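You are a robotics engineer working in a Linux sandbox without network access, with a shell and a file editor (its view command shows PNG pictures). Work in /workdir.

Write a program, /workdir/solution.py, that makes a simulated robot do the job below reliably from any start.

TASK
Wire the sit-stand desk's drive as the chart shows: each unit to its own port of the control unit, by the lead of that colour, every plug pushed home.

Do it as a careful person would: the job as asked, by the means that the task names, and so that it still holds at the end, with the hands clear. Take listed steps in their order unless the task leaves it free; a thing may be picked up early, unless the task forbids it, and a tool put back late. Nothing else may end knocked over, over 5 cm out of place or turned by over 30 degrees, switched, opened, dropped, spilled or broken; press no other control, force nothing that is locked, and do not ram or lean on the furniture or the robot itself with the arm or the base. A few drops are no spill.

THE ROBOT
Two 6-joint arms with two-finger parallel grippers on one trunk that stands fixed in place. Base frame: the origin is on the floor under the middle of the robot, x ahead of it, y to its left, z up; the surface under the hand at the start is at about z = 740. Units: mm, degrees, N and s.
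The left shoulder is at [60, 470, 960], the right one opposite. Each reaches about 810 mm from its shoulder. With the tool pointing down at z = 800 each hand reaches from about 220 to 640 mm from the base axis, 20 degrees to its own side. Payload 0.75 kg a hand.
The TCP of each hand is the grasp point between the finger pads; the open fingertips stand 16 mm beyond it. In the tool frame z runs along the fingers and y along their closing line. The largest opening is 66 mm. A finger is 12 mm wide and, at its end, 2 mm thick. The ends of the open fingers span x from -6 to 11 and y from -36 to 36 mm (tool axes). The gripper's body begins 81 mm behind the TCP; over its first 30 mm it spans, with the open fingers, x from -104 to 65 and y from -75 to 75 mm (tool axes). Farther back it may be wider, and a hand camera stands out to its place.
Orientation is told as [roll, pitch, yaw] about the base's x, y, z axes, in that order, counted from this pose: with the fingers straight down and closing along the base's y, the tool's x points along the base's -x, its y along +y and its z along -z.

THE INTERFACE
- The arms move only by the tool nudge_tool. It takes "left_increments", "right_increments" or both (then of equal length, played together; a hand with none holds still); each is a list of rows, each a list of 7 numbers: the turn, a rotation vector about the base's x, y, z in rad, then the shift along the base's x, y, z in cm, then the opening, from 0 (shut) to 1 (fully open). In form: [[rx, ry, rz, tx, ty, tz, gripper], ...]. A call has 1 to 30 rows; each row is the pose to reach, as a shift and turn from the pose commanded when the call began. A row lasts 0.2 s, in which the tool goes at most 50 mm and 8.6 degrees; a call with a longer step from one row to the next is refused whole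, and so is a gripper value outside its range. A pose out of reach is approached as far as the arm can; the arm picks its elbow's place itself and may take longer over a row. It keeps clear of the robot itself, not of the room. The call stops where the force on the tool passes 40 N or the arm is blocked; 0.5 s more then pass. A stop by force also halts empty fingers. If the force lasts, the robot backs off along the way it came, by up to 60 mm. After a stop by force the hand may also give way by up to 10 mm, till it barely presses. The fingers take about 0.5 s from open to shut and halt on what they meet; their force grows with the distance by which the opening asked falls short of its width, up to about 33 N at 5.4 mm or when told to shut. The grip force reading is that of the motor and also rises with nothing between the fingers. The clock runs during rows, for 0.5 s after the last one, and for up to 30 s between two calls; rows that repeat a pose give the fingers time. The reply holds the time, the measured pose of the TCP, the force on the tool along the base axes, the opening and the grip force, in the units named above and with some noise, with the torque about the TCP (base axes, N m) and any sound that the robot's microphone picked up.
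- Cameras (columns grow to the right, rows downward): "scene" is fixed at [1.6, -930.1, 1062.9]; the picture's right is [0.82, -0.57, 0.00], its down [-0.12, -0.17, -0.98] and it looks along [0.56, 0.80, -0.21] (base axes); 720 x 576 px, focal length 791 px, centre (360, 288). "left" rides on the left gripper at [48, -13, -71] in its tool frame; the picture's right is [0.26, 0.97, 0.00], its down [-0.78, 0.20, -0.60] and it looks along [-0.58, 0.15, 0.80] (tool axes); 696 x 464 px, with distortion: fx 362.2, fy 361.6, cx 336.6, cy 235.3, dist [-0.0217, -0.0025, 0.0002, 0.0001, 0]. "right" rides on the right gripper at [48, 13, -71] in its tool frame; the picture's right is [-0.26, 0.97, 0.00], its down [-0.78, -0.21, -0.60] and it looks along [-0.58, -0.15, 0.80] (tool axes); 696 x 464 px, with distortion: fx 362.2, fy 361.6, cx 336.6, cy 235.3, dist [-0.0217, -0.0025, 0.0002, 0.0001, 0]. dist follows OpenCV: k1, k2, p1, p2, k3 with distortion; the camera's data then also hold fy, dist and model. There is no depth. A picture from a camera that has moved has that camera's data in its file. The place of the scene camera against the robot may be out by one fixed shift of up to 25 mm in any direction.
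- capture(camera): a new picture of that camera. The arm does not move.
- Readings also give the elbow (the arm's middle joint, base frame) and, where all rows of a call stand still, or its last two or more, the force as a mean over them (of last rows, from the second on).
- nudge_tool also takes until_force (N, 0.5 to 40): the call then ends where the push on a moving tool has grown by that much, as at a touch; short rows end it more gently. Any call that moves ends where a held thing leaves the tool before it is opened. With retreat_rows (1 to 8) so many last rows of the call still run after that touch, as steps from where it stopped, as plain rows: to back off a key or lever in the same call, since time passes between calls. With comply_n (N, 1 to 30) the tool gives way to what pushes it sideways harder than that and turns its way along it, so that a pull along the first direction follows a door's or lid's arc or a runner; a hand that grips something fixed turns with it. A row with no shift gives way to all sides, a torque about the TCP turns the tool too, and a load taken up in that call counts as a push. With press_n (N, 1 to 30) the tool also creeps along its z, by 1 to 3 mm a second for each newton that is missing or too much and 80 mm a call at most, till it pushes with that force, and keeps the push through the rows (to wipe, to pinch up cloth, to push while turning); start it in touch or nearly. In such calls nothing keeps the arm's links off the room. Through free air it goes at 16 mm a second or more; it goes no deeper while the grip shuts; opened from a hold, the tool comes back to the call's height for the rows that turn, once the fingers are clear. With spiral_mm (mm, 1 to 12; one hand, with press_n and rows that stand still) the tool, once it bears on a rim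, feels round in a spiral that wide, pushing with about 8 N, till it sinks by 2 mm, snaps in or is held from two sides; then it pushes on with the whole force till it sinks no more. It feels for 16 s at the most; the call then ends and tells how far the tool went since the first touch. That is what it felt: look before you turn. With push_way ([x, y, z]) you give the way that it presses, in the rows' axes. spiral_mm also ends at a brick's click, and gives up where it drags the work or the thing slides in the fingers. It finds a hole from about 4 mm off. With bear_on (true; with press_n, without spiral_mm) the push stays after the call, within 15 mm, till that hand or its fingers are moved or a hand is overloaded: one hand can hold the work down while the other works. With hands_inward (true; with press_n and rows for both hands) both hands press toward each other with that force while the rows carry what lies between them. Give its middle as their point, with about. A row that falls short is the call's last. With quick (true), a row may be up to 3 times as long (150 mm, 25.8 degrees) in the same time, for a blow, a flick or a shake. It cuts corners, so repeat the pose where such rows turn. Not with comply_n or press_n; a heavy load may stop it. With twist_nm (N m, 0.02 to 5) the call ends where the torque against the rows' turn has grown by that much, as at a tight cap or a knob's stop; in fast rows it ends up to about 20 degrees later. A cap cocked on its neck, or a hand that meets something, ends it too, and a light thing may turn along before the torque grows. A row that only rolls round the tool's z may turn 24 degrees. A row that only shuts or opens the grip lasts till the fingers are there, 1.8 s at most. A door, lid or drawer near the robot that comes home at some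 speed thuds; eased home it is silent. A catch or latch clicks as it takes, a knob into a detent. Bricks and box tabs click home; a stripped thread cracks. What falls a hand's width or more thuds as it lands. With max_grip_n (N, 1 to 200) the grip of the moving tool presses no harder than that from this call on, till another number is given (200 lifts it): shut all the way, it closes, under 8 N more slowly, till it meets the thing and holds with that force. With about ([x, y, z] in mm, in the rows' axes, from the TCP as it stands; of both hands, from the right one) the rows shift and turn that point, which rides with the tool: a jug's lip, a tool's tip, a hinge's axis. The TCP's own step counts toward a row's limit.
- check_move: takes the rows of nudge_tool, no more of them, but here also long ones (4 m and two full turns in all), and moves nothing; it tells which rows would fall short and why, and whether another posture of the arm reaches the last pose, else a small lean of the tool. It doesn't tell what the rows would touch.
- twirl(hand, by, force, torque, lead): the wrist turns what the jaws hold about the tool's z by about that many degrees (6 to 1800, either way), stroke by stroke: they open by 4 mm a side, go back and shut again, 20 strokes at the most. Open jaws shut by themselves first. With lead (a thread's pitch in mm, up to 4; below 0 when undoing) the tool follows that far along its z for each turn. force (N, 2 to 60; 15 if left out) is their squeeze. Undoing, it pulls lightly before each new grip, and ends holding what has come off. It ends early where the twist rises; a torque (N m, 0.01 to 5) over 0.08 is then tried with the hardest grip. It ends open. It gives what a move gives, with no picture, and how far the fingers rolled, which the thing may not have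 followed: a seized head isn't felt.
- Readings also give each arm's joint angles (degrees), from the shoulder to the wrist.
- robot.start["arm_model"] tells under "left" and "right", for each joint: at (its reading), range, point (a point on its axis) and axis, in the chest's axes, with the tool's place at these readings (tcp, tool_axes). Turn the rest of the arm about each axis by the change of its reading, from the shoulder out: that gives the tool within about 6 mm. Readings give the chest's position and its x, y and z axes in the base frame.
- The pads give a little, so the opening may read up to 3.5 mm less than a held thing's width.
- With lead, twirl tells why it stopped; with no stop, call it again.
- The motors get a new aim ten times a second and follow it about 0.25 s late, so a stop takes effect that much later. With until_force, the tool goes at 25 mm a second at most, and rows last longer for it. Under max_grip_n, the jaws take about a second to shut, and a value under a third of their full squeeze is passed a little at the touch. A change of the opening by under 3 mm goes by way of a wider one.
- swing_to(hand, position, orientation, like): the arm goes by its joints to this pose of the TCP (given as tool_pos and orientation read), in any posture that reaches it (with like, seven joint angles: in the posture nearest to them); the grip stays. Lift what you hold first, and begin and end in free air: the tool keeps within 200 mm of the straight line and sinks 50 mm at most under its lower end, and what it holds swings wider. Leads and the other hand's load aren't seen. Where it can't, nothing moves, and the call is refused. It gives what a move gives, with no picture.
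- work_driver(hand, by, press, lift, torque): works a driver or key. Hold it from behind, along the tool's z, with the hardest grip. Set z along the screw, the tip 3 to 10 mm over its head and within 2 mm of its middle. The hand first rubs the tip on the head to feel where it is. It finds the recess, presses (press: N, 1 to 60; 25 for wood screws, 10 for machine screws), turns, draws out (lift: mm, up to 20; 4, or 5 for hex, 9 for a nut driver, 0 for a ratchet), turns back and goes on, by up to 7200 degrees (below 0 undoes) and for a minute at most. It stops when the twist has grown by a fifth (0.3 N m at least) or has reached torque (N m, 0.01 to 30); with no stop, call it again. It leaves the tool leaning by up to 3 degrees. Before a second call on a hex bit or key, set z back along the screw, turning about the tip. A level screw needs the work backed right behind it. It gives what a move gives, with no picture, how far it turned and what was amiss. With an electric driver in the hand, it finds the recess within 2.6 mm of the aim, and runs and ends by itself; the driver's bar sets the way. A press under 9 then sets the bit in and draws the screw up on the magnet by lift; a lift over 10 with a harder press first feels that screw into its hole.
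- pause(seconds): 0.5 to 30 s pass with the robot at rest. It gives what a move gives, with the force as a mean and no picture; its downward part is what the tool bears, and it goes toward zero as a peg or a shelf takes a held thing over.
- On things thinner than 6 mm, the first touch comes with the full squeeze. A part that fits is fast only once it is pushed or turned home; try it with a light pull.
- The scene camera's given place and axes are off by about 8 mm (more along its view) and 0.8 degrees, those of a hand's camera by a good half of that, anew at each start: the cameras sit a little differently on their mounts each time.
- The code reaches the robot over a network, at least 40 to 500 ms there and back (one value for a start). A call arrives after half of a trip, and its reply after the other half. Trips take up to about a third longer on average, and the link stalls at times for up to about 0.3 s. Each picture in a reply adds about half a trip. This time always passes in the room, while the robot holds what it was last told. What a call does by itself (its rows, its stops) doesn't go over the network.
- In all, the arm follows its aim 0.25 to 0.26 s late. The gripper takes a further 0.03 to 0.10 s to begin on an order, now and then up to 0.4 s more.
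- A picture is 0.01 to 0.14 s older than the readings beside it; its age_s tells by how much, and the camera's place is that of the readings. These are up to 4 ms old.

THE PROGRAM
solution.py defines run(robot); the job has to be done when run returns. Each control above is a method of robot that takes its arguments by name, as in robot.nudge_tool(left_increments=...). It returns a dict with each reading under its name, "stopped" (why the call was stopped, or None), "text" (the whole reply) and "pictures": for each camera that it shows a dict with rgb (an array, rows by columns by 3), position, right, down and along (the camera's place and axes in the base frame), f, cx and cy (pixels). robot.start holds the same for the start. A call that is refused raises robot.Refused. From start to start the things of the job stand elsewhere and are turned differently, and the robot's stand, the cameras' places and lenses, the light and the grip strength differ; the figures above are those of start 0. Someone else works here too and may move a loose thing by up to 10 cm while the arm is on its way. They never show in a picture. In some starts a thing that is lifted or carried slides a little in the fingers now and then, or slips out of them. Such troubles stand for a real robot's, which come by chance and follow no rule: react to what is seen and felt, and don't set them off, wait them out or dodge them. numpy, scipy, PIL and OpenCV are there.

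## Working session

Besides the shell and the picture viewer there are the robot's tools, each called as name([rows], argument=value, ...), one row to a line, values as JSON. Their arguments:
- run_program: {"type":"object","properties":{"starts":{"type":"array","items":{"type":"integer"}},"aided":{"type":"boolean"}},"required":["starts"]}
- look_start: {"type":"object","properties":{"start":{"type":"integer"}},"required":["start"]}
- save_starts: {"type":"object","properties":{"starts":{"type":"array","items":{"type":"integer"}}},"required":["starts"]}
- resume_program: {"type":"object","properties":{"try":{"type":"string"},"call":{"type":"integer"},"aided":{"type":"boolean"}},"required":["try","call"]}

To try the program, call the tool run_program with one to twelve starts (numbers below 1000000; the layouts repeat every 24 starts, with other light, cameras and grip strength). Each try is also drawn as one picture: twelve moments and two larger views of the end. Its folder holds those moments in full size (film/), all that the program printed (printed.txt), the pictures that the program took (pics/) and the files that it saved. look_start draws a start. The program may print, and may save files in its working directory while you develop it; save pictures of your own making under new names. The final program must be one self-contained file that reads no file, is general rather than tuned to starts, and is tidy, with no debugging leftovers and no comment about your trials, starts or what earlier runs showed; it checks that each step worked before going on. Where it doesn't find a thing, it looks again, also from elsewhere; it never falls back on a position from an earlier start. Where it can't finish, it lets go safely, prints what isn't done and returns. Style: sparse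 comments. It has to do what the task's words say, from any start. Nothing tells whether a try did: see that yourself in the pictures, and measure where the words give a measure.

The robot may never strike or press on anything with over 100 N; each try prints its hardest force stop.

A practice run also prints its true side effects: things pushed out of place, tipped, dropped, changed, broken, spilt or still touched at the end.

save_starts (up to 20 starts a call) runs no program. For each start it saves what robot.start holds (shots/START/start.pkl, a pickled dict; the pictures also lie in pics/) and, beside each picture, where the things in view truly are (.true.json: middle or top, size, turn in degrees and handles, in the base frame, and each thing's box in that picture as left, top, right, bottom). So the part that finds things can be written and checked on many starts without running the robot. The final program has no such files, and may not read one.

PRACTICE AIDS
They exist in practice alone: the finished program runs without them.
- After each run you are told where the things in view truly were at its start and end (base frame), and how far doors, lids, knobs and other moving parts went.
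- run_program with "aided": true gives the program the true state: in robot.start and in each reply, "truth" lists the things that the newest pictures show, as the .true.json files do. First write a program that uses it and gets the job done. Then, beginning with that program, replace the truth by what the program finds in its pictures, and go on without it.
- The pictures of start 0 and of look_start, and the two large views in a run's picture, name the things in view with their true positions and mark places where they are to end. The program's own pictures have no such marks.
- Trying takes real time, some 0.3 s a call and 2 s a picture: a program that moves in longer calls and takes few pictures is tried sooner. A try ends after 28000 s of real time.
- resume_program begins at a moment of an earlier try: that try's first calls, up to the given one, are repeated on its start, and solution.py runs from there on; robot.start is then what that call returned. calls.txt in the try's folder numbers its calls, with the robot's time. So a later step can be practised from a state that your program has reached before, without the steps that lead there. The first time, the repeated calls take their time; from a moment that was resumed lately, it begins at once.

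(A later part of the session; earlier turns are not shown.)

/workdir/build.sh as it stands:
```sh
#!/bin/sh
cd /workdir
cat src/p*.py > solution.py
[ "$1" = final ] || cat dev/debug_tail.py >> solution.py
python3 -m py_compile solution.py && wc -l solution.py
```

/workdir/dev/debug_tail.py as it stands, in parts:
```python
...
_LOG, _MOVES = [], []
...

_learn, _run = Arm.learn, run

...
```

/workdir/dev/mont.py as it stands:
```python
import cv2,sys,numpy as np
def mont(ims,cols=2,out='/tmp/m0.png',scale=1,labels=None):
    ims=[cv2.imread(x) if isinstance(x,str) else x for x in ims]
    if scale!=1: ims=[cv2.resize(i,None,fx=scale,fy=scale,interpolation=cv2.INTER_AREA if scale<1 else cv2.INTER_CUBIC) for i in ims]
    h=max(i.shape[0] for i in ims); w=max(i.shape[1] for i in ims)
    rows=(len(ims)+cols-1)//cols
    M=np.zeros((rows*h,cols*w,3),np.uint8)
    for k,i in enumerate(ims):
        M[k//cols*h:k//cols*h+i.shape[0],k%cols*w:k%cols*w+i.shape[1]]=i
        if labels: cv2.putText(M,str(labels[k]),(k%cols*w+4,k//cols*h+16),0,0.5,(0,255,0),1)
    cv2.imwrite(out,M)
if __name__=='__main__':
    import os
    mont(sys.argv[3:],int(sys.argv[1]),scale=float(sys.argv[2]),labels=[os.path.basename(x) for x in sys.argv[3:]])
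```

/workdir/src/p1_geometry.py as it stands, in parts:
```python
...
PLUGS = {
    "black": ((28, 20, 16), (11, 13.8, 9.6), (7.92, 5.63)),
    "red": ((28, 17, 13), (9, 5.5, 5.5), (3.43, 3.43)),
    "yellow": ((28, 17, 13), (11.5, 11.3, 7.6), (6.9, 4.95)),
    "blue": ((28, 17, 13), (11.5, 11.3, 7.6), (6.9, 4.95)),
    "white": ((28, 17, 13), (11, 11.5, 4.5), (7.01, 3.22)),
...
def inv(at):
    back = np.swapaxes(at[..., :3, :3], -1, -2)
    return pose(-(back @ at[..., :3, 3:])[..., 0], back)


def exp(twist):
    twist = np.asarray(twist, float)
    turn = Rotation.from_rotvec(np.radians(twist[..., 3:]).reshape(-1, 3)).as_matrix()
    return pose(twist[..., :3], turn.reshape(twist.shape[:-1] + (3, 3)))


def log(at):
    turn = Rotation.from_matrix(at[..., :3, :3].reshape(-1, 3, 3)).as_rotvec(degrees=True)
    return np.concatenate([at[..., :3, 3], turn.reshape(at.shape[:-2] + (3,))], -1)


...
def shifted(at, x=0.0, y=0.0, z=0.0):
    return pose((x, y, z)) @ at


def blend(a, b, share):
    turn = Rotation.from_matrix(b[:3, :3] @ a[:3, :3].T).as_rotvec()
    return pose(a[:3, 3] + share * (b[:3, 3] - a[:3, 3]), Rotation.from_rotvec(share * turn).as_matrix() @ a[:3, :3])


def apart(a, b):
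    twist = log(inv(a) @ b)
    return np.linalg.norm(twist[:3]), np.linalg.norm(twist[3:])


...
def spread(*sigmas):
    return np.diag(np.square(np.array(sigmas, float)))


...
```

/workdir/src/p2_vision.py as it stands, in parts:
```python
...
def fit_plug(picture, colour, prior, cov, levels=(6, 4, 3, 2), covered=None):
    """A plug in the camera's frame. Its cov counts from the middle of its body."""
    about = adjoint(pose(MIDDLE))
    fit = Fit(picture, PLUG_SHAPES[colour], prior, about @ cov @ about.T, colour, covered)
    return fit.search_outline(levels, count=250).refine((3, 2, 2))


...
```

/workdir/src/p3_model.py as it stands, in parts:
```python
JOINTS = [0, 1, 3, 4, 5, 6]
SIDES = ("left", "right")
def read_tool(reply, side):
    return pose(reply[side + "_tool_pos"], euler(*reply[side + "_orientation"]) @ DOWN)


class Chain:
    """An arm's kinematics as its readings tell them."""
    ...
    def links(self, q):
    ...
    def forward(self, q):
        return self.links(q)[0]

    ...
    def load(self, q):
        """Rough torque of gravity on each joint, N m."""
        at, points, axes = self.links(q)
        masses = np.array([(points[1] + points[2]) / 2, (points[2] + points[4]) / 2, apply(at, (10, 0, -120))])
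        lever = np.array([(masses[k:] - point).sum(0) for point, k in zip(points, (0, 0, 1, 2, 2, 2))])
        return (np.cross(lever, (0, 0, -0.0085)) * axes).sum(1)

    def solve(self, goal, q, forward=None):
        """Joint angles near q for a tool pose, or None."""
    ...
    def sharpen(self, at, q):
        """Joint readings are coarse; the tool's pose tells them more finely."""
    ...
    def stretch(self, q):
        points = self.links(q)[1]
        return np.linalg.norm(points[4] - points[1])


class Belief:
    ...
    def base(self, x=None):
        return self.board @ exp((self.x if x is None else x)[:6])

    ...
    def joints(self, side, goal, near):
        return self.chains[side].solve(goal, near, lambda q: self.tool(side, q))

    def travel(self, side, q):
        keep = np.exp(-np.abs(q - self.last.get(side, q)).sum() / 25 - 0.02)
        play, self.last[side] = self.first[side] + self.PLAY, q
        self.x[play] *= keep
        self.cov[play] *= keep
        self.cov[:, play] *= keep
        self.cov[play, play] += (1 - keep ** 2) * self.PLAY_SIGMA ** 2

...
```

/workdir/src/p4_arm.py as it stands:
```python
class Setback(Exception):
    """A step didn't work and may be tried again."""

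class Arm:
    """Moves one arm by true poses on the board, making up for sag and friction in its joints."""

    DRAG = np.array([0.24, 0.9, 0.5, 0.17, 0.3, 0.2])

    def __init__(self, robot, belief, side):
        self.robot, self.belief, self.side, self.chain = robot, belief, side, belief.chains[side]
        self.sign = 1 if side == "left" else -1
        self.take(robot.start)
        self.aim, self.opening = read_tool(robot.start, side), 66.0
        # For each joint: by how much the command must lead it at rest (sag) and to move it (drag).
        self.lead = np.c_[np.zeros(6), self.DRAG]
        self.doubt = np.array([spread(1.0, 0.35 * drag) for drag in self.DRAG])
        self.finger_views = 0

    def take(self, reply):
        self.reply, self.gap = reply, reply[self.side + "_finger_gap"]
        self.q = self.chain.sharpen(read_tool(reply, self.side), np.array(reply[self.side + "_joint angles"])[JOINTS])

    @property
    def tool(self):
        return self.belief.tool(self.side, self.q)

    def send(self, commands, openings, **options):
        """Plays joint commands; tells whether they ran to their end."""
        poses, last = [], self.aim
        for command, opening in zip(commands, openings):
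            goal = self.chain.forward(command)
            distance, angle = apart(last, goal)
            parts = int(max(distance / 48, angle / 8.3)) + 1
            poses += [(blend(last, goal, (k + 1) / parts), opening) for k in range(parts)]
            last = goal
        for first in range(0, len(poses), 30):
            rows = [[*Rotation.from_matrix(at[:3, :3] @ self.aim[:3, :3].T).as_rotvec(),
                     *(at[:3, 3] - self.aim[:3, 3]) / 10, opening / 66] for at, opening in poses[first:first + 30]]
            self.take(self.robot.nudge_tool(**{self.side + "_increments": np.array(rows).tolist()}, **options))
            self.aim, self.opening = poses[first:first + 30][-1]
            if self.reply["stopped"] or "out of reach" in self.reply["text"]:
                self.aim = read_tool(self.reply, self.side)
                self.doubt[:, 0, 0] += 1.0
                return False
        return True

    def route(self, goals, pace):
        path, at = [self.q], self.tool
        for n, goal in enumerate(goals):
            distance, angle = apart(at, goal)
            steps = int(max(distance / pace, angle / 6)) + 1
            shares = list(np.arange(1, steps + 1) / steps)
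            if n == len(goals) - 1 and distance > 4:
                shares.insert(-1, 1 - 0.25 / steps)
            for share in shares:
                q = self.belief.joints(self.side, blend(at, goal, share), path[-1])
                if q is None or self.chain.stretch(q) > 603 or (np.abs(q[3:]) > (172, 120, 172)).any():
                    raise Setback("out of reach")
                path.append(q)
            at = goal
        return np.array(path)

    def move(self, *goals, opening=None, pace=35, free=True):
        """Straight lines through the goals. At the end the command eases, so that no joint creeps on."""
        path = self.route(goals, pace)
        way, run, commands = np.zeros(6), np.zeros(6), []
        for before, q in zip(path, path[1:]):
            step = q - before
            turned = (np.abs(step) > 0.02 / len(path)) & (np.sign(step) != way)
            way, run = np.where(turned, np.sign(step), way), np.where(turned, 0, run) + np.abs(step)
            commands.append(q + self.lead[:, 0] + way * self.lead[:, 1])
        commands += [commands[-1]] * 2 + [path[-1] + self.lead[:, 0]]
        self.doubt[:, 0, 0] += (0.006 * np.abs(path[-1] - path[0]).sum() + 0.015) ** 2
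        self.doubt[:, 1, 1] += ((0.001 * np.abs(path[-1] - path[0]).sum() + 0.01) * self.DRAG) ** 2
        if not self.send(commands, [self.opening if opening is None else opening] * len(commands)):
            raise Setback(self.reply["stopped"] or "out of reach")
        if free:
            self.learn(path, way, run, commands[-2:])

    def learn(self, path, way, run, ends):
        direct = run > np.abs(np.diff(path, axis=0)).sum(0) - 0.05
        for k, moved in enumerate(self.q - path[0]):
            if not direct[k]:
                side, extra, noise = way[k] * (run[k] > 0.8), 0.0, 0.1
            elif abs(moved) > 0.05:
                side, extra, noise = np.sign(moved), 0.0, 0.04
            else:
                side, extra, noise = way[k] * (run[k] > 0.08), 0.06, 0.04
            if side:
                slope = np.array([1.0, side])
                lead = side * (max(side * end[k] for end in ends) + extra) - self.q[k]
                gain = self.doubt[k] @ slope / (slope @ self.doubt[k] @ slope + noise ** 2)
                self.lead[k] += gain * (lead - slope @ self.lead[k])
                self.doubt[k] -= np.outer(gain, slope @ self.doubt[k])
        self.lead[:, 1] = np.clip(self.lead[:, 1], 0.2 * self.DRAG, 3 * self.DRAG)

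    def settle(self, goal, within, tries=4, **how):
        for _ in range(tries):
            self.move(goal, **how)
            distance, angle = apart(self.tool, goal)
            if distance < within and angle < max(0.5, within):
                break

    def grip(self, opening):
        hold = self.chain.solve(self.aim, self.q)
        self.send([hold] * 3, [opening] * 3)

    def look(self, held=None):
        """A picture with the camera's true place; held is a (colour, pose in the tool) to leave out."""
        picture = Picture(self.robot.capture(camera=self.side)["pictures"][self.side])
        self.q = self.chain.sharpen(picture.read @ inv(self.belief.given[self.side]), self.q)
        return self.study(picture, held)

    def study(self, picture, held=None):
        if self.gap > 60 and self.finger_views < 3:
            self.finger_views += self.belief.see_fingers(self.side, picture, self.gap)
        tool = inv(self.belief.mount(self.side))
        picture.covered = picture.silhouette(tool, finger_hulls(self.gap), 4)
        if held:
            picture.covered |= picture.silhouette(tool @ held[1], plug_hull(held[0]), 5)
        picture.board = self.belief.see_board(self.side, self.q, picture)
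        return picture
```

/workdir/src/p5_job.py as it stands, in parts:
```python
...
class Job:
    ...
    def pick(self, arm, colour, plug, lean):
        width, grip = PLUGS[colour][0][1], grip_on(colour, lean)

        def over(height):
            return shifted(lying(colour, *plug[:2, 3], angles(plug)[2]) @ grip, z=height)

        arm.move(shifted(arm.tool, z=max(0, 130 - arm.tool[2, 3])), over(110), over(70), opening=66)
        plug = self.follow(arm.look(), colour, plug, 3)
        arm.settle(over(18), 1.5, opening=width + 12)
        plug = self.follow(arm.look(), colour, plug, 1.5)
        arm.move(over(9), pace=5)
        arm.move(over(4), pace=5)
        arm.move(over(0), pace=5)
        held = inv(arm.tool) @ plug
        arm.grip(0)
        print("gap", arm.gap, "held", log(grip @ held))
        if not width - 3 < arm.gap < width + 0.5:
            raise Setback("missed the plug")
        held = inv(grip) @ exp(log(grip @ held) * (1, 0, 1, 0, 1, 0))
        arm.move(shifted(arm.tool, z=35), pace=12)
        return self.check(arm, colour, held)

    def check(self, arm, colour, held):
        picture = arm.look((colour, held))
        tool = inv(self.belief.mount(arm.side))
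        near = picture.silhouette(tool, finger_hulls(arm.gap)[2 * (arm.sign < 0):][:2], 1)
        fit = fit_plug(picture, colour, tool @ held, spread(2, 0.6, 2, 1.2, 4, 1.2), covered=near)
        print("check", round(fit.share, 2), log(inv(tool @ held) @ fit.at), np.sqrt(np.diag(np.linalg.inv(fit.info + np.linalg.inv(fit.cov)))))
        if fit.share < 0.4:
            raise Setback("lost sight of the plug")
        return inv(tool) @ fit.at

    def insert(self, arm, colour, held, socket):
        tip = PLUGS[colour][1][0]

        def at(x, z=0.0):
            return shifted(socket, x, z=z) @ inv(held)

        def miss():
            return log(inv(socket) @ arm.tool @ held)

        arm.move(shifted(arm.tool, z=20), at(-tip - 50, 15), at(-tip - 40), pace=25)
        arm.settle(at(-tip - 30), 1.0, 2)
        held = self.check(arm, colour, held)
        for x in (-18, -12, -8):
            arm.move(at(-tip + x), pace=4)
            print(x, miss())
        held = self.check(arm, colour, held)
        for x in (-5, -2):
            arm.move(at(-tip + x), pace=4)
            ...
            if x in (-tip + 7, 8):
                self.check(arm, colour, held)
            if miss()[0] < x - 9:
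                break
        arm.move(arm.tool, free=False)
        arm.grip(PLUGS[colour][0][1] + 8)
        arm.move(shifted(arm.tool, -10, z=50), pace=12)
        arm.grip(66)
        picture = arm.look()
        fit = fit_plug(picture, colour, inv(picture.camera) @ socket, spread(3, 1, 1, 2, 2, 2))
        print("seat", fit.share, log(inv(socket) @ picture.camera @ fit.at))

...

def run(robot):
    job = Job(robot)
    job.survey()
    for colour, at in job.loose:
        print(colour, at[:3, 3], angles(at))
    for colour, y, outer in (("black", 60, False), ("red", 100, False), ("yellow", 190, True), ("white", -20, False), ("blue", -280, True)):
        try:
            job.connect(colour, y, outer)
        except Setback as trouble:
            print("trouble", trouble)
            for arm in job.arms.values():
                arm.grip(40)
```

View /workdir/runs/006_start2/film/11_267s.png

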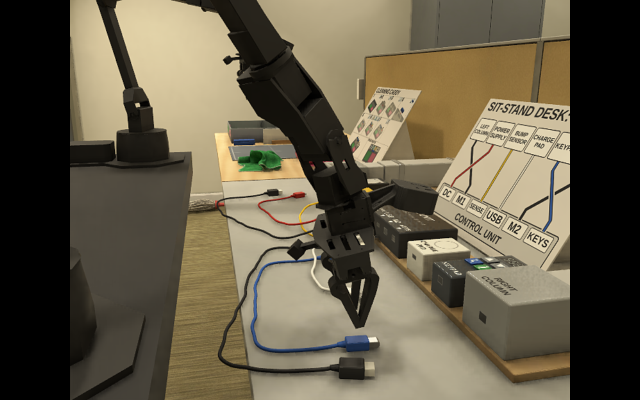

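```bash
cd /workdir && python3 - <<'EOF'
s=open('src/p4_arm.py').read()
a=s.index('class Arm:'); b=s.index('    def look(self')
new='''class Arm:
    """Moves one arm by true poses on the board, making up for sag and friction in its joints.

    A Kalman filter learns by how much the command must lead each joint: a passing bias, a share
    for gravity and a share for friction. It also learns where the command itself stands.
    """

    BIAS, SAG, DRAG, AIM = (np.arange(6) + 6 * k for k in range(4))
    FRICTION = np.array([0.14, 0.9, 0.45, 0.15, 0.18, 0.17])
    JITTER = spread(0.45, 0.45, 0.45, 0.04, 0.04, 0.04)

    def __init__(self, robot, belief, side):
        self.robot, self.belief, self.side, self.chain = robot, belief, side, belief.chains[side]
        self.sign = 1 if side == "left" else -1
        self.take(robot.start)
        self.aim, self.opening = read_tool(robot.start, side), 66.0
        self.lead = np.r_[np.zeros(6), 0, -0.14, -0.12, -1, -1, 0, self.FRICTION, np.zeros(6)]
        self.doubt = spread(*[0.1] * 6, 0, 0.04, 0.04, 0.7, 0.7, 0, *0.35 * self.FRICTION, 6, 6, 8, 1, 1, 1)
        self.way, self.finger_views = np.zeros(6), 0

    def take(self, reply):
        self.reply, self.gap = reply, reply[self.side + "_finger_gap"]
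        self.force = np.array(reply[self.side + "_contact_force"])
        self.q = self.chain.sharpen(read_tool(reply, self.side), np.array(reply[self.side + "_joint angles"])[JOINTS])

    @property
    def tool(self):
        return self.belief.tool(self.side, self.q)

    def command(self, q, way):
        return q + self.lead[self.BIAS] + self.lead[self.SAG] * self.chain.load(q) + self.lead[self.DRAG] * way

    def lose_aim(self, aim):
        self.aim = aim
        self.doubt[self.AIM] = self.doubt[:, self.AIM] = 0
        self.doubt[self.AIM, self.AIM] = np.square([6, 6, 8, 1, 1, 1])

    def send(self, commands, openings, **options):
        """Plays joint commands; tells whether they ran to their end."""
        poses, last = [], self.aim
        for command, opening in zip(commands, openings):
            goal = self.chain.forward(command)
            distance, angle = apart(last, goal)
            parts = int(max(distance / 48, angle / 8.3)) + 1
            poses += [(blend(last, goal, (k + 1) / parts), opening) for k in range(parts)]
            last = goal
        for first in range(0, len(poses), 30):
            rows = [[*Rotation.from_matrix(at[:3, :3] @ self.aim[:3, :3].T).as_rotvec(),
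                     *(at[:3, 3] - self.aim[:3, 3]) / 10, opening / 66] for at, opening in poses[first:first + 30]]
            self.take(self.robot.nudge_tool(**{self.side + "_increments": np.array(rows).tolist()}, **options))
            self.aim, self.opening = poses[first:first + 30][-1]
            if self.reply["stopped"] or "out of reach" in self.reply["text"]:
                self.lose_aim(read_tool(self.reply, self.side))
                return False
        return True

    def route(self, goals, pace):
        path, at = [self.q], self.tool
        for n, goal in enumerate(goals):
            distance, angle = apart(at, goal)
            steps = int(max(distance / pace, angle / 6)) + 1
            shares = list(np.arange(1, steps + 1) / steps)
            if n == len(goals) - 1 and distance / steps > 6:
                shares.insert(-1, 1 - 0.25 / steps)
            for share in shares:
                q = self.belief.joints(self.side, blend(at, goal, share), path[-1])
                if q is None or self.chain.stretch(q) > 603 or (np.abs(q[3:]) > (172, 120, 172)).any():
                    raise Setback("out of reach")
                path.append(q)
            at = goal
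        return np.array(path)

    def move(self, *goals, opening=None, pace=35, free=True):
        """Straight lines through the goals."""
        path = self.route(goals, pace)
        way, run, commands = np.zeros(6), np.zeros(6), []
        for before, q in zip(path, path[1:]):
            step = q - before
            turned = (np.abs(step) > 0.025 / (len(path) - 1)) & (np.sign(step) != way)
            way, run = np.where(turned, np.sign(step), way), np.where(turned, 0, run) + np.abs(step)
            commands.append(self.command(q, way))
        if len(commands) > 2:
            commands.append(commands[-1])
        self.way, travel = way, np.abs(path[-1] - path[0])
        self.doubt[self.BIAS, self.BIAS] += (0.002 * travel.sum() + 0.008) ** 2
        self.doubt[self.DRAG, self.DRAG] += ((0.001 * travel.sum() + 0.003) * self.FRICTION) ** 2
        if not self.send(commands, [self.opening if opening is None else opening] * len(commands)):
            raise Setback(self.reply["stopped"] or "out of reach")
        if free:
            direct, moved = run > np.abs(np.diff(path, axis=0)).sum(0) - 0.05, self.q - path[0]
            self.learn(commands[-1], np.where(direct, np.where(np.abs(moved) > 0.06, np.sign(moved), way), way * (run > 0.8)))

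    def learn(self, command, way):
        """Joints that were sliding tell their lead."""
        into = np.linalg.inv(self.chain.slope(self.q))
        aimed = into @ np.block([[self.aim[:3, :3].T, np.zeros((3, 3))], [np.zeros((3, 3)), np.eye(3)]])
        told = way != 0
        slope = np.hstack([np.eye(6), np.diag(self.chain.load(self.q)), np.diag(way), -aimed])[told]
        noise = (into @ self.JITTER @ into.T + 0.03 ** 2 * np.eye(6))[told][:, told]
        gain = self.doubt @ slope.T @ np.linalg.inv(slope @ self.doubt @ slope.T + noise)
        self.lead += gain @ (command - self.command(self.q, way))[told]
        self.doubt -= gain @ slope @ self.doubt
        self.lead[self.DRAG] = np.clip(self.lead[self.DRAG], 0.3 * self.FRICTION, 3 * self.FRICTION)
        self.aim = shifted(self.aim @ exp(self.lead[self.AIM] * (0, 0, 0, 1, 1, 1)), *self.lead[self.AIM[:3]])
        self.lead[self.AIM] = 0

    def settle(self, goal, within, tries=4, **how):
        for _ in range(tries):
            self.move(goal, **how)
            distance, angle = apart(self.tool, goal)
            if distance < within and angle < max(0.5, within):
                break

    def grip(self, opening):
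        hold = self.chain.solve(self.aim, self.q)
        self.send([hold] * 3, [opening] * 3)

'''
open('src/p4_arm.py','w').write(s[:a]+new+s[b:])
s=open('dev/debug_tail.py').read()
a=s.index('_learn, _run'); b=s.index('def run(robot):')
s=s[:a]+'''_send, _run = Arm.send, run


def _logged_send(self, commands, openings, **options):
    before = self.q
    ok = _send(self, commands, openings, **options)
    _MOVES.append(dict(side=self.side, u=commands[-1], way=self.way, before=before, q=self.q, lead=self.lead.copy(), call=len(_LOG) - 1,
                       tool=self.tool, base=self.belief.base(), force=self.force, free=self.command(self.q, self.way)))
    return ok


Arm.send = _logged_send


'''+s[b:]
open('dev/debug_tail.py','w').write(s)

s=open('src/p5_job.py').read()
a=s.index('        arm.move(shifted(arm.tool, z=20), at(-tip - 50'); b=s.index('        picture = arm.look()\n        fit = fit_plug(picture, colour, inv(picture.camera) @ socket')
s=s[:a]+'''        def say(tag):
            print(tag, miss(), arm.force)

        arm.move(shifted(arm.tool, z=20), at(-tip - 55, 8), at(-tip - 42), pace=25)
        for x in (-36, -30):
            arm.move(at(-tip + x), pace=7)
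            say(x)
        held = self.check(arm, colour, held)
        for x in (-25, -20, -16, -12):
            arm.move(at(-tip + x), pace=7)
            say(x)
        held = self.check(arm, colour, held)
        for x in (-8, -5, -2):
            arm.move(at(-tip + x), pace=7)
            say(x)
        way = list(self.belief.base()[:3, 0])
        hold = arm.chain.solve(arm.aim, arm.q)
        mode = self.modes.pop(0)
        print("mode", mode)
        if mode == "steps":
            for x in list(np.arange(-tip + 1, 22, 2.5)):
                try:
                    arm.move(at(x), pace=1.5, free=False)
                except Setback:
                    break
                say(x)
        else:
            arm.send([hold] * 30, [0] * 30, push_way=way, **mode)
            say("pressed")
            arm.lose_aim(shifted(arm.aim, *(arm.tool @ held)[:3, 3] * 0))
            print(arm.reply["text"])
        arm.look((colour, held))
        arm.grip(PLUGS[colour][0][1] + 8) if mode == "steps" else arm.take(self.robot.nudge_tool(**{arm.side + "_increments": [[0] * 6 + [0.45]] * 3}))
        say("opened")
        if mode != "steps":
            arm.lose_aim(arm.chain.forward(arm.command(arm.q, arm.way)))
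        arm.opening = 30
        arm.move(shifted(arm.tool, -10, z=50), pace=12)
        arm.grip(66)
'''+s[b:]
s=s.replace('''    for colour, y, outer in (("black", 60, False), ("red", 100, False), ("yellow", 190, True), ("white", -20, False), ("blue", -280, True)):''',
'''    job.modes = [dict(press_n=20, spiral_mm=3), "steps", dict(press_n=20, spiral_mm=3), dict(press_n=20, comply_n=2), dict(press_n=30, spiral_mm=3), "steps"]
    for colour, y, outer in (("black", 60, False), ("red", 100, False), ("yellow", 190, True), ("blue", -280, True), ("black", -390, True), ("white", -20, False)):''')
s=s.replace('''        if fit.share < 0.4:
            raise Setback("lost sight of the plug")
''','''        if fit.share < 0.55:
            return held
''')
s=s.replace('''        arm.settle(over(18), 1.5, opening=width + 12)''','''        arm.move(over(35), opening=width + 12)
        arm.move(over(26))
        arm.move(over(18))''')
open('src/p5_job.py','w').write(s)
EOF
./build.sh
```

```text
1123 solution.py
```

run_program(starts=[2])

```text
start 2: the program ran to its end; ended at 281 s after 211 calls; force stops 6, the hardest at 40 N; side effects: none; picture: runs/011_start2/film.png
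truly, at the start (base frame, mm): motor lead middle [293.0, 188.0, 742.0]; motor lead plug middle [390.0, 400.0, 748.0], turned -81.0 degrees; motor lead plug middle [449.0, 14.0, 748.0], turned -81.0 degrees; red lead middle [354.0, 227.0, 743.0]; red lead plug middle [454.0, 368.0, 746.0], turned -87.0 degrees; red lead plug middle [457.0, 89.0, 746.0], turned -92.0 degrees; yellow lead middle [365.0, 214.0, 743.0]; yellow lead plug middle [423.0, 302.0, 746.0], turned -87.0 degrees; yellow lead plug middle [452.0, 145.0, 746.0], turned -80.0 degrees; motor lead middle [301.0, -197.0, 742.0]; motor lead plug middle [370.0, -421.0, 748.0], turned -106.0 degrees; motor lead plug middle [480.0, -47.0, 748.0], turned -106.0 degrees; blue lead middle [305.0, -221.0, 743.0]; blue lead plug middle [390.0, -371.0, 746.0], turned -96.0 degrees; blue lead plug middle [421.0, -92.0, 746.0], turned -97.0 degrees; white lead middle [358.0, -298.0, 743.0]
truly, at the end (base frame, mm): motor lead middle [320.0, 200.0, 746.0]; motor lead plug middle [390.0, 400.0, 748.0], turned -81.0 degrees; motor lead plug middle [517.0, 44.0, 779.0], turned -88.0 degrees; red lead middle [388.0, 203.0, 751.0]; red lead plug middle [454.0, 362.0, 746.0], turned -73.0 degrees; red lead plug middle [521.0, 85.0, 782.0], turned -90.0 degrees; yellow lead middle [432.0, 109.0, 743.0]; yellow lead plug middle [505.0, 176.0, 746.0], turned -100.0 degrees; yellow lead plug middle [503.0, 69.0, 746.0], turned -55.0 degrees; motor lead middle [367.0, -210.0, 747.0]; motor lead plug middle [517.0, -405.0, 780.0], turned -91.0 degrees; motor lead plug middle [479.0, -47.0, 748.0], turned -103.0 degrees; blue lead middle [366.0, -195.0, 754.0]; blue lead plug middle [523.0, -295.0, 782.0], turned -90.0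 degrees; blue lead plug middle [422.0, -90.0, 746.0], turned -105.0 degrees; white lead middle [418.0, -102.0, 758.0]
right joints allow a turn about the tool's z of: [160.0, -180.0]
the right tool went since the first touch: [4.0, 0.4, -4.3]
chest position: [-0.5, 0.1, 960.0]
chest axes: [[1.0, 0.0001, 0.0004], [-0.0001, 1.0, -0.0001], [-0.0004, 0.0001, 1.0]]
stops so far: 5, the hardest at 40 N
stopped in row 19 (right hand): the force on the tool passed its limit at 40 N (the readings are from after the stop); the commanded pose is now the measured one
   [pic 40] call 170 right
opened [-0.93  1.36 -6.18 -0.49  3.78 -0.58] [-0.3  0.8  2.7]
   [pic 41] call 174 right
seat 0.7486338797814208 [-4.02  0.44 -1.53 -1.66 -0.21 -0.95]
==== white -20 right 20
   [pic 42] call 176 right
   [pic 43] call 180 right
gap 15.9 held [-0.61 -0.43  1.27  0.65 -0.29 -0.24]
   [pic 44] call 186 right
check 0.41 [ 1.02  0.13 -1.63  0.26  9.16 -0.12] [1.16 0.29 0.56 0.93 0.88 0.61]
-36 [-45.39  -0.84   1.47  -0.2   -0.05   0.16] [-12.6 -15.4   2.4]
-30 [-40.73  -0.18   0.53  -0.28  -0.03   0.24] [-13.4 -17.1   2.4]
   [pic 45] call 190 right
check 0.61 [-1.63  0.19  2.74  0.23 -4.72  0.71] [0.45 0.21 0.37 0.88 0.88 0.49]
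-25 [-34.7   -1.14   0.9   -0.06  -0.35  -0.36] [-14.6 -17.5   1.4]
-20 [-32.84   0.22  -0.03  -0.01   0.25   0.14] [-15.6 -18.2   2.4]
-16 [-27.6    0.48  -0.31  -0.02  -0.03   0.14] [-16.  -17.9   2.2]
-12 [-23.09   0.04   0.38  -0.02  -0.12   0.15] [-13.5 -16.6   3.5]
   [pic 46] call 195 right
check 0.63 [-0.1  -0.28 -1.72 -0.09  4.92 -0.81] [0.52 0.18 0.34 0.81 0.94 0.42]
-8 [-19.38   1.39  -2.56   0.32   0.58   0.08] [17.6 20.6 -5.2]
-5 [-15.27  -0.86   0.71   0.07  -0.3   -0.09] [-13.5 -17.1   1.1]
-2 [-12.09   0.8    2.58   0.    -0.3   -0.01] [-15.6 -18.8   2. ]
mode steps
-10.0 [-10.22  -0.3    0.25  -0.09  -0.18  -0.04] [-15.7 -16.9   1.8]
-7.5 [-8.46  0.75 -0.19  0.03 -0.09 -0.  ] [-17.3 -19.5   1.8]
-5.0 [-8.09  1.15 -0.31 -0.07  0.02 -0.04] [-10.  -10.1   2.2]
-2.5 [-7.99  1.38  0.11 -0.22  0.42 -0.29] [-22.5 -23.4   5.1]
0.0 [-6.83  1.24 -0.13 -0.32  0.64 -0.63] [-20.8 -20.9   7.2]
2.5 [-4.79  1.01 -0.18 -0.21  0.84 -0.98] [-14.4 -11.9   9. ]
5.0 [-4.13  0.99 -1.2  -0.47  0.95 -0.88] [-27.4 -26.    7.1]
   !! 206 275.5 ['stopped in row 8 (right hand): the force on the tool passed its limit at 40 N (the readings are from after the stop); the commanded pose is now the measured one']
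   [pic 47] call 207 right
opened [-4.4   1.6  -1.17 -0.71  1.17 -1.35] [-10.5 -11.5  -0.9]
   [pic 48] call 211 right
seat 0.7118932196576105 [-3.97  0.41  0.02 -0.21 -0.97  0.04]
```

```bash
cd /workdir && grep -v "^right_\|^chest\|pic \|^left_" $(ls -d runs/* | tail -1)/printed.txt | cut -c1-330 | tail -n +13
```

```text
==== black 60 left 25
gap 19.2 held [-0.14 -0.96  0.12  3.13 -0.65 -0.12]
check 0.51 [-1.52  0.55  2.36 -0.74  3.23  0.25] [0.48 0.18 0.23 0.73 0.74 0.47]
-36 [-47.36  -0.49  -0.28  -0.05   0.     0.25] [-9.  11.4  3.1]
-30 [-41.71  -0.37  -0.05   0.07  -0.1    0.11] [-11.1  12.7   2.6]
check 0.5 [-2.18  0.61  3.24 -0.07  1.5  -0.37] [0.45 0.15 0.23 0.68 0.64 0.47]
-25 [-35.77  -0.12  -0.59  -0.08  -0.07   0.07] [-4.7  4.8  3.4]
-20 [-31.45  -1.5    0.44  -0.33  -0.17  -0.13] [-11.5  13.    2.5]
-16 [-27.27  -0.66  -0.01  -0.15   0.21  -0.13] [-11.8  14.3   2.1]
-12 [-22.61   0.05   0.43   0.25   0.12  -0.13] [-11.7  13.8   1.8]
check 0.57 [-0.46  0.72  2.74 -0.3  -2.39 -0.88] [0.39 0.14 0.24 0.68 0.59 0.46]
-8 [-17.84   0.75   1.26   0.09  -0.31  -0.09] [-12.1  13.9   2.3]
-5 [-17.4   -1.03   0.36  -0.11  -0.03  -0.16] [-12.3  14.6   2.9]
-2 [-13.09  -0.09  -0.46  -0.1   -0.04  -0.15] [-12.7  14.4   2. ]
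mode {'press_n': 20, 'spiral_mm': 3}
   !! 39 59.0 ['stopped in row 16 (left hand): the force on the tool passed its limit at 40 N (the readings are from after the stop); the commanded pose is now the measured one']
pressed [-1.91 -0.95 -5.57  1.09  2.38  0.92] [ 14.5 -16.7   2.1]
clock: 59.0
left joints allow a turn about the tool's z of: [230.0, -110.0]
the left tool went since the first touch: [7.1, 0.1, -4.4]
stops so far: 1, the hardest at 40 N
stopped in row 16 (left hand): the force on the tool passed its limit at 40 N (the readings are from after the stop); the commanded pose is now the measured one
opened [-0.92 -1.43  0.35  1.17  2.24  1.08] [-0.7  0.6  2.5]
seat 0.7956859793686446 [-4.47  0.19 -2.5   4.15 -0.11  3.86]
==== red 100 left 15
gap 16.1 held [ 0.44  0.75  0.06  3.52 -0.45 -0.07]
check 0.74 [ 0.23  0.41  1.09 -0.38  1.13 -0.02] [0.39 0.2  0.3  0.82 0.84 0.42]
-36 [-46.15   0.25  -1.62   0.21   0.21  -0.12] [-10.8  11.3   3.2]
-30 [-38.89   0.02   0.24   0.23   0.2   -0.09] [-10.3  11.    2.7]
check 0.79 [-0.12 -0.06  0.29  0.02 -0.39 -0.08] [0.38 0.19 0.31 0.83 0.78 0.42]
-25 [-33.83   1.24   0.33  -0.01  -0.32   0.16] [-11.6  11.2   2.4]
-20 [-29.87   0.21   0.41   0.    -0.33   0.08] [-12.2  11.9   1.6]
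-16 [-25.94  -0.8   -0.09   0.02  -0.12   0.01] [-12.7  12.3   2.5]
-12 [-21.88   0.34   0.01   0.14   0.08   0.07] [-12.6  11.    1.9]
check 0.78 [ 0.1   0.1  -0.01  0.02 -0.22  0.16] [0.37 0.18 0.3  0.84 0.77 0.41]
-8 [-17.56   0.21  -0.39  -0.28  -0.11   0.19] [-13.7  12.8   1.7]
-5 [-15.09  -0.35  -0.3   -0.16  -0.12   0.04] [-13.   12.7   2.9]
-2 [-11.11   0.34   0.07  -0.15  -0.12   0.05] [-12.2  12.3   1.4]
mode steps
-8.0 [-8.79 -0.13 -0.18  0.06  0.29 -0.06] [-12.7  12.6   2.9]
-5.5 [-6.33  0.31 -0.63  0.16  0.39  0.18] [-2.   1.5  4.5]
-3.0 [-5.81  0.23 -0.8   0.17  0.29 -0.12] [-15.9  13.8   3.5]
-0.5 [-5.11 -0.09 -0.66  0.55  0.79  0.22] [-20.9  17.3   5.7]
2.0 [-2.99 -0.35 -0.85  0.44  0.97  0.51] [-8.7  5.5  7.8]
4.5 [-0.28 -0.1  -0.95  0.27  0.88  0.36] [-16.2  12.9   6.2]
   !! 75 102.3 ['heard: snap']
7.0 [ 1.67 -0.35 -1.69  0.47  0.99  0.13] [-23.7  18.5   6.3]
9.5 [ 1.73 -0.39 -1.96  0.67  1.19  0.09] [-3.8  0.4  9.3]
12.0 [ 1.85 -0.38 -2.29  0.87  1.59  0.06] [-26.7  21.4   9. ]
   !! 78 109.4 ['stopped in row 10 (left hand): the force on the tool passed its limit at 40 N (the readings are from after the stop); the commanded pose is now the measured one']
opened [ 1.31 -0.62 -2.12  1.07  2.    0.22] [-1.1  0.9  0.8]
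seat 0.8009828009828008 [ 0.6   0.39 -1.18  1.46 -0.56  0.82]
==== yellow 190 left 15
gap 16.0 held [-0.16  0.46 -0.95  3.54 -1.14  0.14]
check 0.83 [ 0.06  0.21  1.09 -0.15  0.67 -0.83] [0.33 0.15 0.29 0.78 0.6  0.33]
-36 [-47.44   0.93   0.4   -0.09   0.08  -0.1 ] [-8.5  6.8  2.4]
-30 [-41.44  -0.2    0.19  -0.09   0.06   0.22] [-11.    7.    1.9]
check 0.78 [ 0.06  0.39 -0.16  0.39  0.28  0.89] [0.34 0.16 0.3  0.82 0.59 0.36]
-25 [-37.69   0.33   0.13   0.36   0.22   0.42] [-8.6  6.4  3.4]
-20 [-31.89  -0.76  -0.05  -0.17   0.01  -0.12] [-8.9  5.5  3.3]
-16 [-27.78  -0.64   0.36   0.13  -0.    -0.12] [-10.    7.3   2.4]
-12 [-23.06   0.34   0.38   0.14  -0.11  -0.01] [-8.7  6.   3.2]
check 0.76 [ 0.11  0.1   0.01  0.21 -0.45  0.14] [0.35 0.15 0.31 0.82 0.59 0.34]
-8 [-19.31  -0.31   0.12   0.25  -0.15   0.07] [-10.8   7.4   3.3]
-5 [-16.11  -0.25   0.72   0.26  -0.14   0.08] [-11.3   8.4   2.2]
-2 [-14.8    0.25  -0.13  -0.12   0.23   0.1 ] [-10.6   6.3   2.5]
mode {'press_n': 20, 'spiral_mm': 3}
   !! 108 150.6 ['stopped in row 30 (left hand): the force on the tool passed its limit at 40 N (the readings are from after the stop); the commanded pose is now the measured one']
pressed [ -9.51  -2.83 -10.07   1.7    3.76   0.03] [ 4.1 -2.2  1.3]
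clock: 150.6
left joints allow a turn about the tool's z of: [210.0, -130.0]
the left tool went since the first touch: [2.5, -0.9, -7.4]
stops so far: 3, the hardest at 40 N
stopped in row 30 (left hand): the force on the tool passed its limit at 40 N (the readings are from after the stop); the commanded pose is now the measured one
opened [ -9.64  -3.03 -10.32   1.71   3.72   0.05] [ 1.2 -1.1 -0.6]
seat 0.30679051144980835 [-7.75 -1.59 -0.87  0.02  0.43  0.46]
==== blue -280 right 12
gap 16.0 held [-0.66 -0.43 -2.5  -1.35 -0.51 -0.28]
check 0.75 [ 0.13 -0.48  0.24  0.12  0.16 -0.78] [0.38 0.14 0.37 0.79 0.69 0.34]
-36 [-48.05   0.6   -0.08   0.13  -0.07   0.13] [-10.6  -5.5   1.5]
-30 [-41.43  -0.78  -0.88  -0.03   0.15   0.  ] [-10.4  -5.4   2.4]
check 0.76 [ 0.1  -0.17 -0.12 -0.19 -0.08 -0.33] [0.37 0.13 0.36 0.8  0.69 0.35]
-25 [-37.75  -0.52  -0.58  -0.04   0.09  -0.36] [-9.6 -2.7  3.2]
-20 [-31.29   0.91   0.19   0.17  -0.21  -0.31] [-10.7  -5.2   1.4]
-16 [-27.36   0.92   0.12   0.11   0.01   0.37] [-10.9  -5.3   2.3]
-12 [-23.94  -0.17  -0.29   0.    -0.1   -0.05] [-10.9  -4.6   2.6]
check 0.77 [-0.1  -0.02  0.11 -0.25  0.13 -0.05] [0.37 0.13 0.36 0.78 0.67 0.34]
-8 [-20.61   0.31  -0.49  -0.28   0.03  -0.22] [-11.2  -5.    1.9]
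-5 [-16.12   0.1    0.07  -0.15   0.05   0.11] [-11.2  -4.2   2.9]
-2 [-13.11   0.88   0.16   0.06  -0.06   0.06] [-11.8  -4.9   2.5]
mode {'press_n': 20, 'comply_n': 2}
   !! 139 190.0 ['heard: snap', 'stopped in row 15 (right hand): the force on the tool passed its limit at 40 N (the readings are from after the stop); the commanded pose is now the measured one']
pressed [ 2.12 -0.14 -3.41 -0.99  3.69 -0.04] [-0.1  0.4  1.8]
clock: 190.0
right joints allow a turn about the tool's z of: [150.0, -200.0]
heard: snap
stops so far: 4, the hardest at 40 N
stopped in row 15 (right hand): the force on the tool passed its limit at 40 N (the readings are from after the stop); the commanded pose is now the measured one
opened [ 2.2   0.47 -3.14 -0.79  3.74 -0.01] [-1.   0.6  2.6]
seat 0.7957979671376865 [ 0.7   0.22 -0.65 -0.45 -0.4   0.28]
==== black -390 right 8
gap 19.0 held [ 0.63  0.36  0.74 -1.66 -0.26 -0.05]
check 0.53 [ 0.44 -0.22  0.73 -0.24  2.02 -0.2 ] [0.34 0.13 0.31 0.78 1.12 0.38]
-36 [-47.8    0.06  -0.04  -0.22  -0.11  -0.02] [-10.4  -1.7   2.4]
-30 [-41.41   0.55  -0.71   0.43   0.08   0.08] [-11.4  -1.6   2. ]
check 0.63 [ 0.68 -0.3   0.8  -0.14 -0.08 -0.11] [0.3  0.12 0.3  0.78 0.64 0.35]
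-25 [-35.25   0.68  -0.13   0.24   0.02   0.04] [-11.7  -1.4   1.4]
-20 [-30.62  -0.73   0.24   0.25   0.03   0.04] [-11.3  -1.7   1.5]
-16 [-27.19   0.88   0.52  -0.06  -0.06  -0.  ] [-11.4  -2.1   2.4]
-12 [-23.37   0.04   0.69  -0.15  -0.06   0.09] [-12.   -1.8   3.4]
check 0.56 [-0.1  -0.12 -0.26 -0.42  2.12 -0.5 ] [0.32 0.11 0.3  0.72 1.06 0.33]
-8 [-18.41   0.9   -0.37  -0.07   0.04  -0.09] [13.3  2.8 -6.9]
-5 [-17.27   0.83   0.15   0.04  -0.16  -0.07] [-9.9 -0.6  3.1]
-2 [-13.1    0.11  -0.53  -0.05   0.14   0.01] [-11.6  -1.7   2.7]
mode {'press_n': 30, 'spiral_mm': 3}
   !! 169 226.7 ['stopped in row 19 (right hand): the force on the tool passed its limit at 40 N (the readings are from after the stop); the commanded pose is now the measured one']
pressed [-0.23  0.43 -6.22 -0.59  3.78 -0.48] [2.8 1.  5.1]
clock: 226.7
right joints allow a turn about the tool's z of: [160.0, -180.0]
the right tool went since the first touch: [4.0, 0.4, -4.3]
stops so far: 5, the hardest at 40 N
stopped in row 19 (right hand): the force on the tool passed its limit at 40 N (the readings are from after the stop); the commanded pose is now the measured one
opened [-0.93  1.36 -6.18 -0.49  3.78 -0.58] [-0.3  0.8  2.7]
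seat 0.7486338797814208 [-4.02  0.44 -1.53 -1.66 -0.21 -0.95]
==== white -20 right 20
gap 15.9 held [-0.61 -0.43  1.27  0.65 -0.29 -0.24]
check 0.41 [ 1.02  0.13 -1.63  0.26  9.16 -0.12] [1.16 0.29 0.56 0.93 0.88 0.61]
-36 [-45.39  -0.84   1.47  -0.2   -0.05   0.16] [-12.6 -15.4   2.4]
-30 [-40.73  -0.18   0.53  -0.28  -0.03   0.24] [-13.4 -17.1   2.4]
check 0.61 [-1.63  0.19  2.74  0.23 -4.72  0.71] [0.45 0.21 0.37 0.88 0.88 0.49]
-25 [-34.7   -1.14   0.9   -0.06  -0.35  -0.36] [-14.6 -17.5   1.4]
-20 [-32.84   0.22  -0.03  -0.01   0.25   0.14] [-15.6 -18.2   2.4]
-16 [-27.6    0.48  -0.31  -0.02  -0.03   0.14] [-16.  -17.9   2.2]
-12 [-23.09   0.04   0.38  -0.02  -0.12   0.15] [-13.5 -16.6   3.5]
check 0.63 [-0.1  -0.28 -1.72 -0.09  4.92 -0.81] [0.52 0.18 0.34 0.81 0.94 0.42]
-8 [-19.38   1.39  -2.56   0.32   0.58   0.08] [17.6 20.6 -5.2]
-5 [-15.27  -0.86   0.71   0.07  -0.3   -0.09] [-13.5 -17.1   1.1]
-2 [-12.09   0.8    2.58   0.    -0.3   -0.01] [-15.6 -18.8   2. ]
mode steps
-10.0 [-10.22  -0.3    0.25  -0.09  -0.18  -0.04] [-15.7 -16.9   1.8]
-7.5 [-8.46  0.75 -0.19  0.03 -0.09 -0.  ] [-17.3 -19.5   1.8]
-5.0 [-8.09  1.15 -0.31 -0.07  0.02 -0.04] [-10.  -10.1   2.2]
-2.5 [-7.99  1.38  0.11 -0.22  0.42 -0.29] [-22.5 -23.4   5.1]
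0.0 [-6.83  1.24 -0.13 -0.32  0.64 -0.63] [-20.8 -20.9   7.2]
2.5 [-4.79  1.01 -0.18 -0.21  0.84 -0.98] [-14.4 -11.9   9. ]
5.0 [-4.13  0.99 -1.2  -0.47  0.95 -0.88] [-27.4 -26.    7.1]
   !! 206 275.5 ['stopped in row 8 (right hand): the force on the tool passed its limit at 40 N (the readings are from after the stop); the commanded pose is now the measured one']
opened [-4.4   1.6  -1.17 -0.71  1.17 -1.35] [-10.5 -11.5  -0.9]
seat 0.7118932196576105 [-3.97  0.41  0.02 -0.21 -0.97  0.04]
```

```bash
cd /workdir && cat > dev/a3.py <<'EOF'
exec(open('/workdir/dev/lib.py').read())
from scipy.optimize import least_squares
LOG,M=pickle.load(open('runs/011_start2/log.pkl','rb')); st=LOG[0][2]
chs={s:Chain(st['arm_model'][s],np.array(st['chest position'])) for s in SIDES}
def jac(ch,q):
    at,p,a=ch.links(q); return np.vstack([np.cross(a,at[:3,3]-p).T/1000,a.T]),p,a
D=[]
for m in M:
    r=LOG[m['call']][2]; dq=m['q']-m['before']
    if r['stopped'] or not (np.abs(dq[1:3])>0.7).all() or np.abs(m['u']-m['free']).max()>0.6 or (m['way'][1:3]!=np.sign(dq[1:3])).any(): continue
    D.append((chs[m['side']],m['q'],m['way'],m['force'],np.array(r[m['side']+'_ft_torque'])))
print(len(D))
def cand(name,ch,q,lam):
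    J,p,a=jac(ch,q)
    if name=='full': return np.linalg.solve(J@J.T+lam**2*np.eye(6),J)[:3]
    if name=='pos': return np.linalg.solve(J[:3]@J[:3].T+lam**2*np.eye(3),J[:3])
    if name=='tcp3': A=J[:3].copy(); A[:,3:]=0; return np.linalg.solve(A@A.T+lam**2*np.eye(3),A)
    if name=='wrist3': A=np.cross(a,p[4]-p).T/1000; return np.linalg.solve(A@A.T+lam**2*np.eye(3),A)
for name in ('full','pos','tcp3','wrist3'):
  for lam in (0,0.02,0.03,0.05,0.08):
    A=np.vstack([np.hstack([-cand(name,ch,q,lam)*w,-cand(name,ch,q,lam)[:,1:3]*ch.load(q)[1:3]]) for ch,q,w,F,T in D]); b=np.concatenate([d[3] for d in D])
    s=least_squares(lambda x:A@x-b,np.zeros(8),loss='soft_l1'); print(name,lam,s.x,np.median(np.abs(s.fun)).round(2),s.cost.round())
for m in M:
    if np.abs(m['u']-m['free']).max()>0.9 and m['tool'][0,3]>-45 and m['tool'][2,3]<70 and m['tool'][2,3]>35:
        r=LOG[m['call']][2]; J=jac(chs[m['side']],m['q'])[0]
        print(m['call'],m['u']-m['free'],m['force'],r[m['side']+'_ft_torque'],J[0],r['stopped'] is not None)
for m in M[::25]: print(m['side'],m['lead'][:18])
EOF
python3 dev/a3.py
```

```text
33
full 0 [ 0.21  2.07  1.3  -0.04  0.24 -0.17 -0.06 -0.03] 0.66 36.0
full 0.02 [ 0.21  2.08  1.36 -0.1   0.24 -0.15 -0.06 -0.05] 0.63 33.0
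full 0.03 [ 0.2   2.09  1.44 -0.19  0.24 -0.13 -0.06 -0.06] 0.58 33.0
full 0.05 [ 0.18  2.16  1.64 -0.42  0.24 -0.06 -0.06 -0.1 ] 0.59 39.0
full 0.08 [ 0.18  2.34  2.07 -0.59  0.26  0.01 -0.07 -0.19] 0.76 68.0
pos 0 [   0.4     1.06    5.09    0.03    2.31 3278.9    -0.08   -0.8 ] 1.42 138.0
pos 0.02 [   0.4     1.07    5.12    0.02    2.32 3299.09   -0.08   -0.8 ] 1.43 138.0
pos 0.03 [   0.41    1.08    5.15    0.02    2.33 3324.02   -0.08   -0.8 ] 1.44 139.0
pos 0.05 [   0.42    1.13    5.25    0.01    2.36 3401.61   -0.08   -0.81] 1.47 139.0
pos 0.08 [   0.46    1.25    5.5    -0.01    2.44 3577.65   -0.07   -0.83] 1.52 141.0
tcp3 0 [-0.24  1.16  2.43  2.92  0.52  0.   -0.26 -0.59] 0.89 109.0
tcp3 0.02 [-0.24  1.15  2.46  1.03 -0.01 -0.   -0.26 -0.59] 0.91 109.0
tcp3 0.03 [-0.24  1.14  2.51 -8.93 -2.1   0.   -0.26 -0.59] 0.95 110.0
tcp3 0.05 [ -0.24   1.11   2.65 -10.21  18.34  -0.    -0.24  -0.58] 1.0 111.0
tcp3 0.08 [ -0.21   1.07   2.99 -16.97 -23.21   0.    -0.22  -0.57] 1.07 116.0
wrist3 0 [   0.03    1.91    1.41 -141.68  767.08 -187.39   -0.05   -0.05] 0.57 38.0
wrist3 0.02 [   0.04    1.9     1.48 -109.37 -761.41 -251.52   -0.04   -0.06] 0.53 35.0
wrist3 0.03 [    0.04     1.89     1.55   -79.45 -1112.3   -319.28    -0.04    -0.08] 0.51 34.0
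wrist3 0.05 [    0.04     1.91     1.74    36.89 -1387.63  -455.41    -0.03    -0.11] 0.57 37.0
wrist3 0.08 [   0.04    2.09    2.13  430.41 1462.58 -572.31   -0.02   -0.18] 0.9 63.0
39 [ 1.05 -5.29 10.27 -2.52 -6.84  3.15] [ 14.5 -16.7   2.1] [0.22, 0.24, 0.09] [-0.42 -0.12 -0.18 -0.14 -0.12 -0.  ] True
72 [-0.3  -0.05  0.14 -0.19 -1.11 -0.24] [-20.9  17.3   5.7] [-0.12, -0.32, 0.01] [-0.38 -0.12 -0.22 -0.13 -0.13 -0.  ] False
73 [-0.29 -0.13  0.31 -0.38 -1.28 -0.43] [-8.7  5.5  7.8] [0.38, 0.18, 0.26] [-0.38 -0.12 -0.22 -0.13 -0.13 -0.  ] False
75 [-0.29 -0.1   0.06 -0.4  -1.05 -0.09] [-23.7  18.5   6.3] [-0.22, -0.2, 0.07] [-0.38 -0.12 -0.21 -0.13 -0.13 -0.  ] False
76 [-0.45  0.11 -0.37 -0.37 -1.14 -0.22] [-3.8  0.4  9.3] [0.32, 0.29, 0.22] [-0.38 -0.12 -0.21 -0.13 -0.14 -0.  ] False
77 [-0.57  0.2  -0.53 -0.53 -1.49 -0.19] [-26.7  21.4   9. ] [-0.11, -0.23, 0.1] [-0.38 -0.12 -0.21 -0.13 -0.14 -0.  ] False
78 [-0.76  0.18 -0.46 -0.44 -2.22 -0.43] [-2.6  2.3  2.1] [-0.26, -0.19, -0.04] [-0.38 -0.12 -0.21 -0.13 -0.14 -0.  ] True
108 [ 0.34 -4.04  6.6  -2.06 -6.28  2.41] [ 4.1 -2.2  1.3] [0.18, 0.31, 0.07] [-0.29 -0.14 -0.28 -0.1  -0.15 -0.  ] True
139 [ 1.07 -4.16  7.99 -1.84 -7.45  2.76] [-0.1  0.4  1.8] [0.19, -0.21, -0.02] [-0.18 -0.15 -0.35 -0.06 -0.18 -0.  ] True
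169 [ 0.18 -3.99  6.95 -0.15 -6.65 -0.08] [2.8 1.  5.1] [-0.09, 0.12, -0.02] [-0.07 -0.17 -0.39 -0.02 -0.2  -0.  ] True
203 [-0.55  0.27 -0.39 -0.12 -0.82 -0.98] [-20.8 -20.9   7.2] [-0.13, -0.15, -0.1] [-0.44 -0.11 -0.17 -0.14 -0.11 -0.  ] False
204 [-0.52  0.28 -0.38 -0.3  -0.96 -1.25] [-14.4 -11.9   9. ] [-0.37, 0.14, -0.33] [-0.44 -0.11 -0.17 -0.14 -0.11 -0.  ] False
205 [-0.68  0.36 -0.71 -0.19 -1.01 -1.31] [-27.4 -26.    7.1] [0.04, -0.22, -0.12] [-0.44 -0.11 -0.17 -0.14 -0.11 -0.  ] False
206 [-0.91  0.26 -0.55 -0.   -1.49 -2.06] [7.  8.9 1.4] [0.19, -0.13, 0.01] [-0.44 -0.11 -0.16 -0.14 -0.11 -0.  ] True
208 [ 0.24  0.47  0.95  0.18 -0.18  0.13] [-10.5 -11.5  -0.9] [0.18, -0.22, 0.1] [-0.44 -0.11 -0.16 -0.14 -0.11 -0.  ] False
right [ 0.    0.    0.    0.    0.    0.    0.   -0.14 -0.12 -1.   -1.    0.    0.14  0.9   0.45  0.15  0.18  0.17]
left [-0.   -0.07 -0.31  0.17  0.4  -0.38  0.   -0.11 -0.11 -0.77 -0.32  0.    0.17  0.78  0.14  0.15  0.07  0.09]
left [ 0.02 -0.42 -0.08  0.09  0.14 -0.41  0.   -0.14 -0.1  -0.44  0.11  0.    0.17  1.    0.17  0.12  0.08  0.11]
left [ 0.24 -0.22 -0.07  0.13  0.   -0.25  0.   -0.13 -0.11 -0.52 -0.08  0.    0.17  0.82  0.18  0.11  0.26  0.09]
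right [ 0.05 -0.27  0.07  0.56 -0.44 -0.3   0.   -0.12 -0.12 -0.57 -0.94  0.    0.19  0.67  0.35  0.12  0.15  0.1 ]
right [-0.02 -0.05 -0.11 -0.14  0.    0.07  0.   -0.13 -0.12 -0.19 -0.07  0.    0.15  0.74  0.3   0.04  0.1   0.06]
right [-0.16  0.5  -0.35 -0.17  0.18  0.21  0.   -0.13 -0.11 -0.8   0.01  0.    0.1   0.35  0.14  0.14  0.05  0.07]
```

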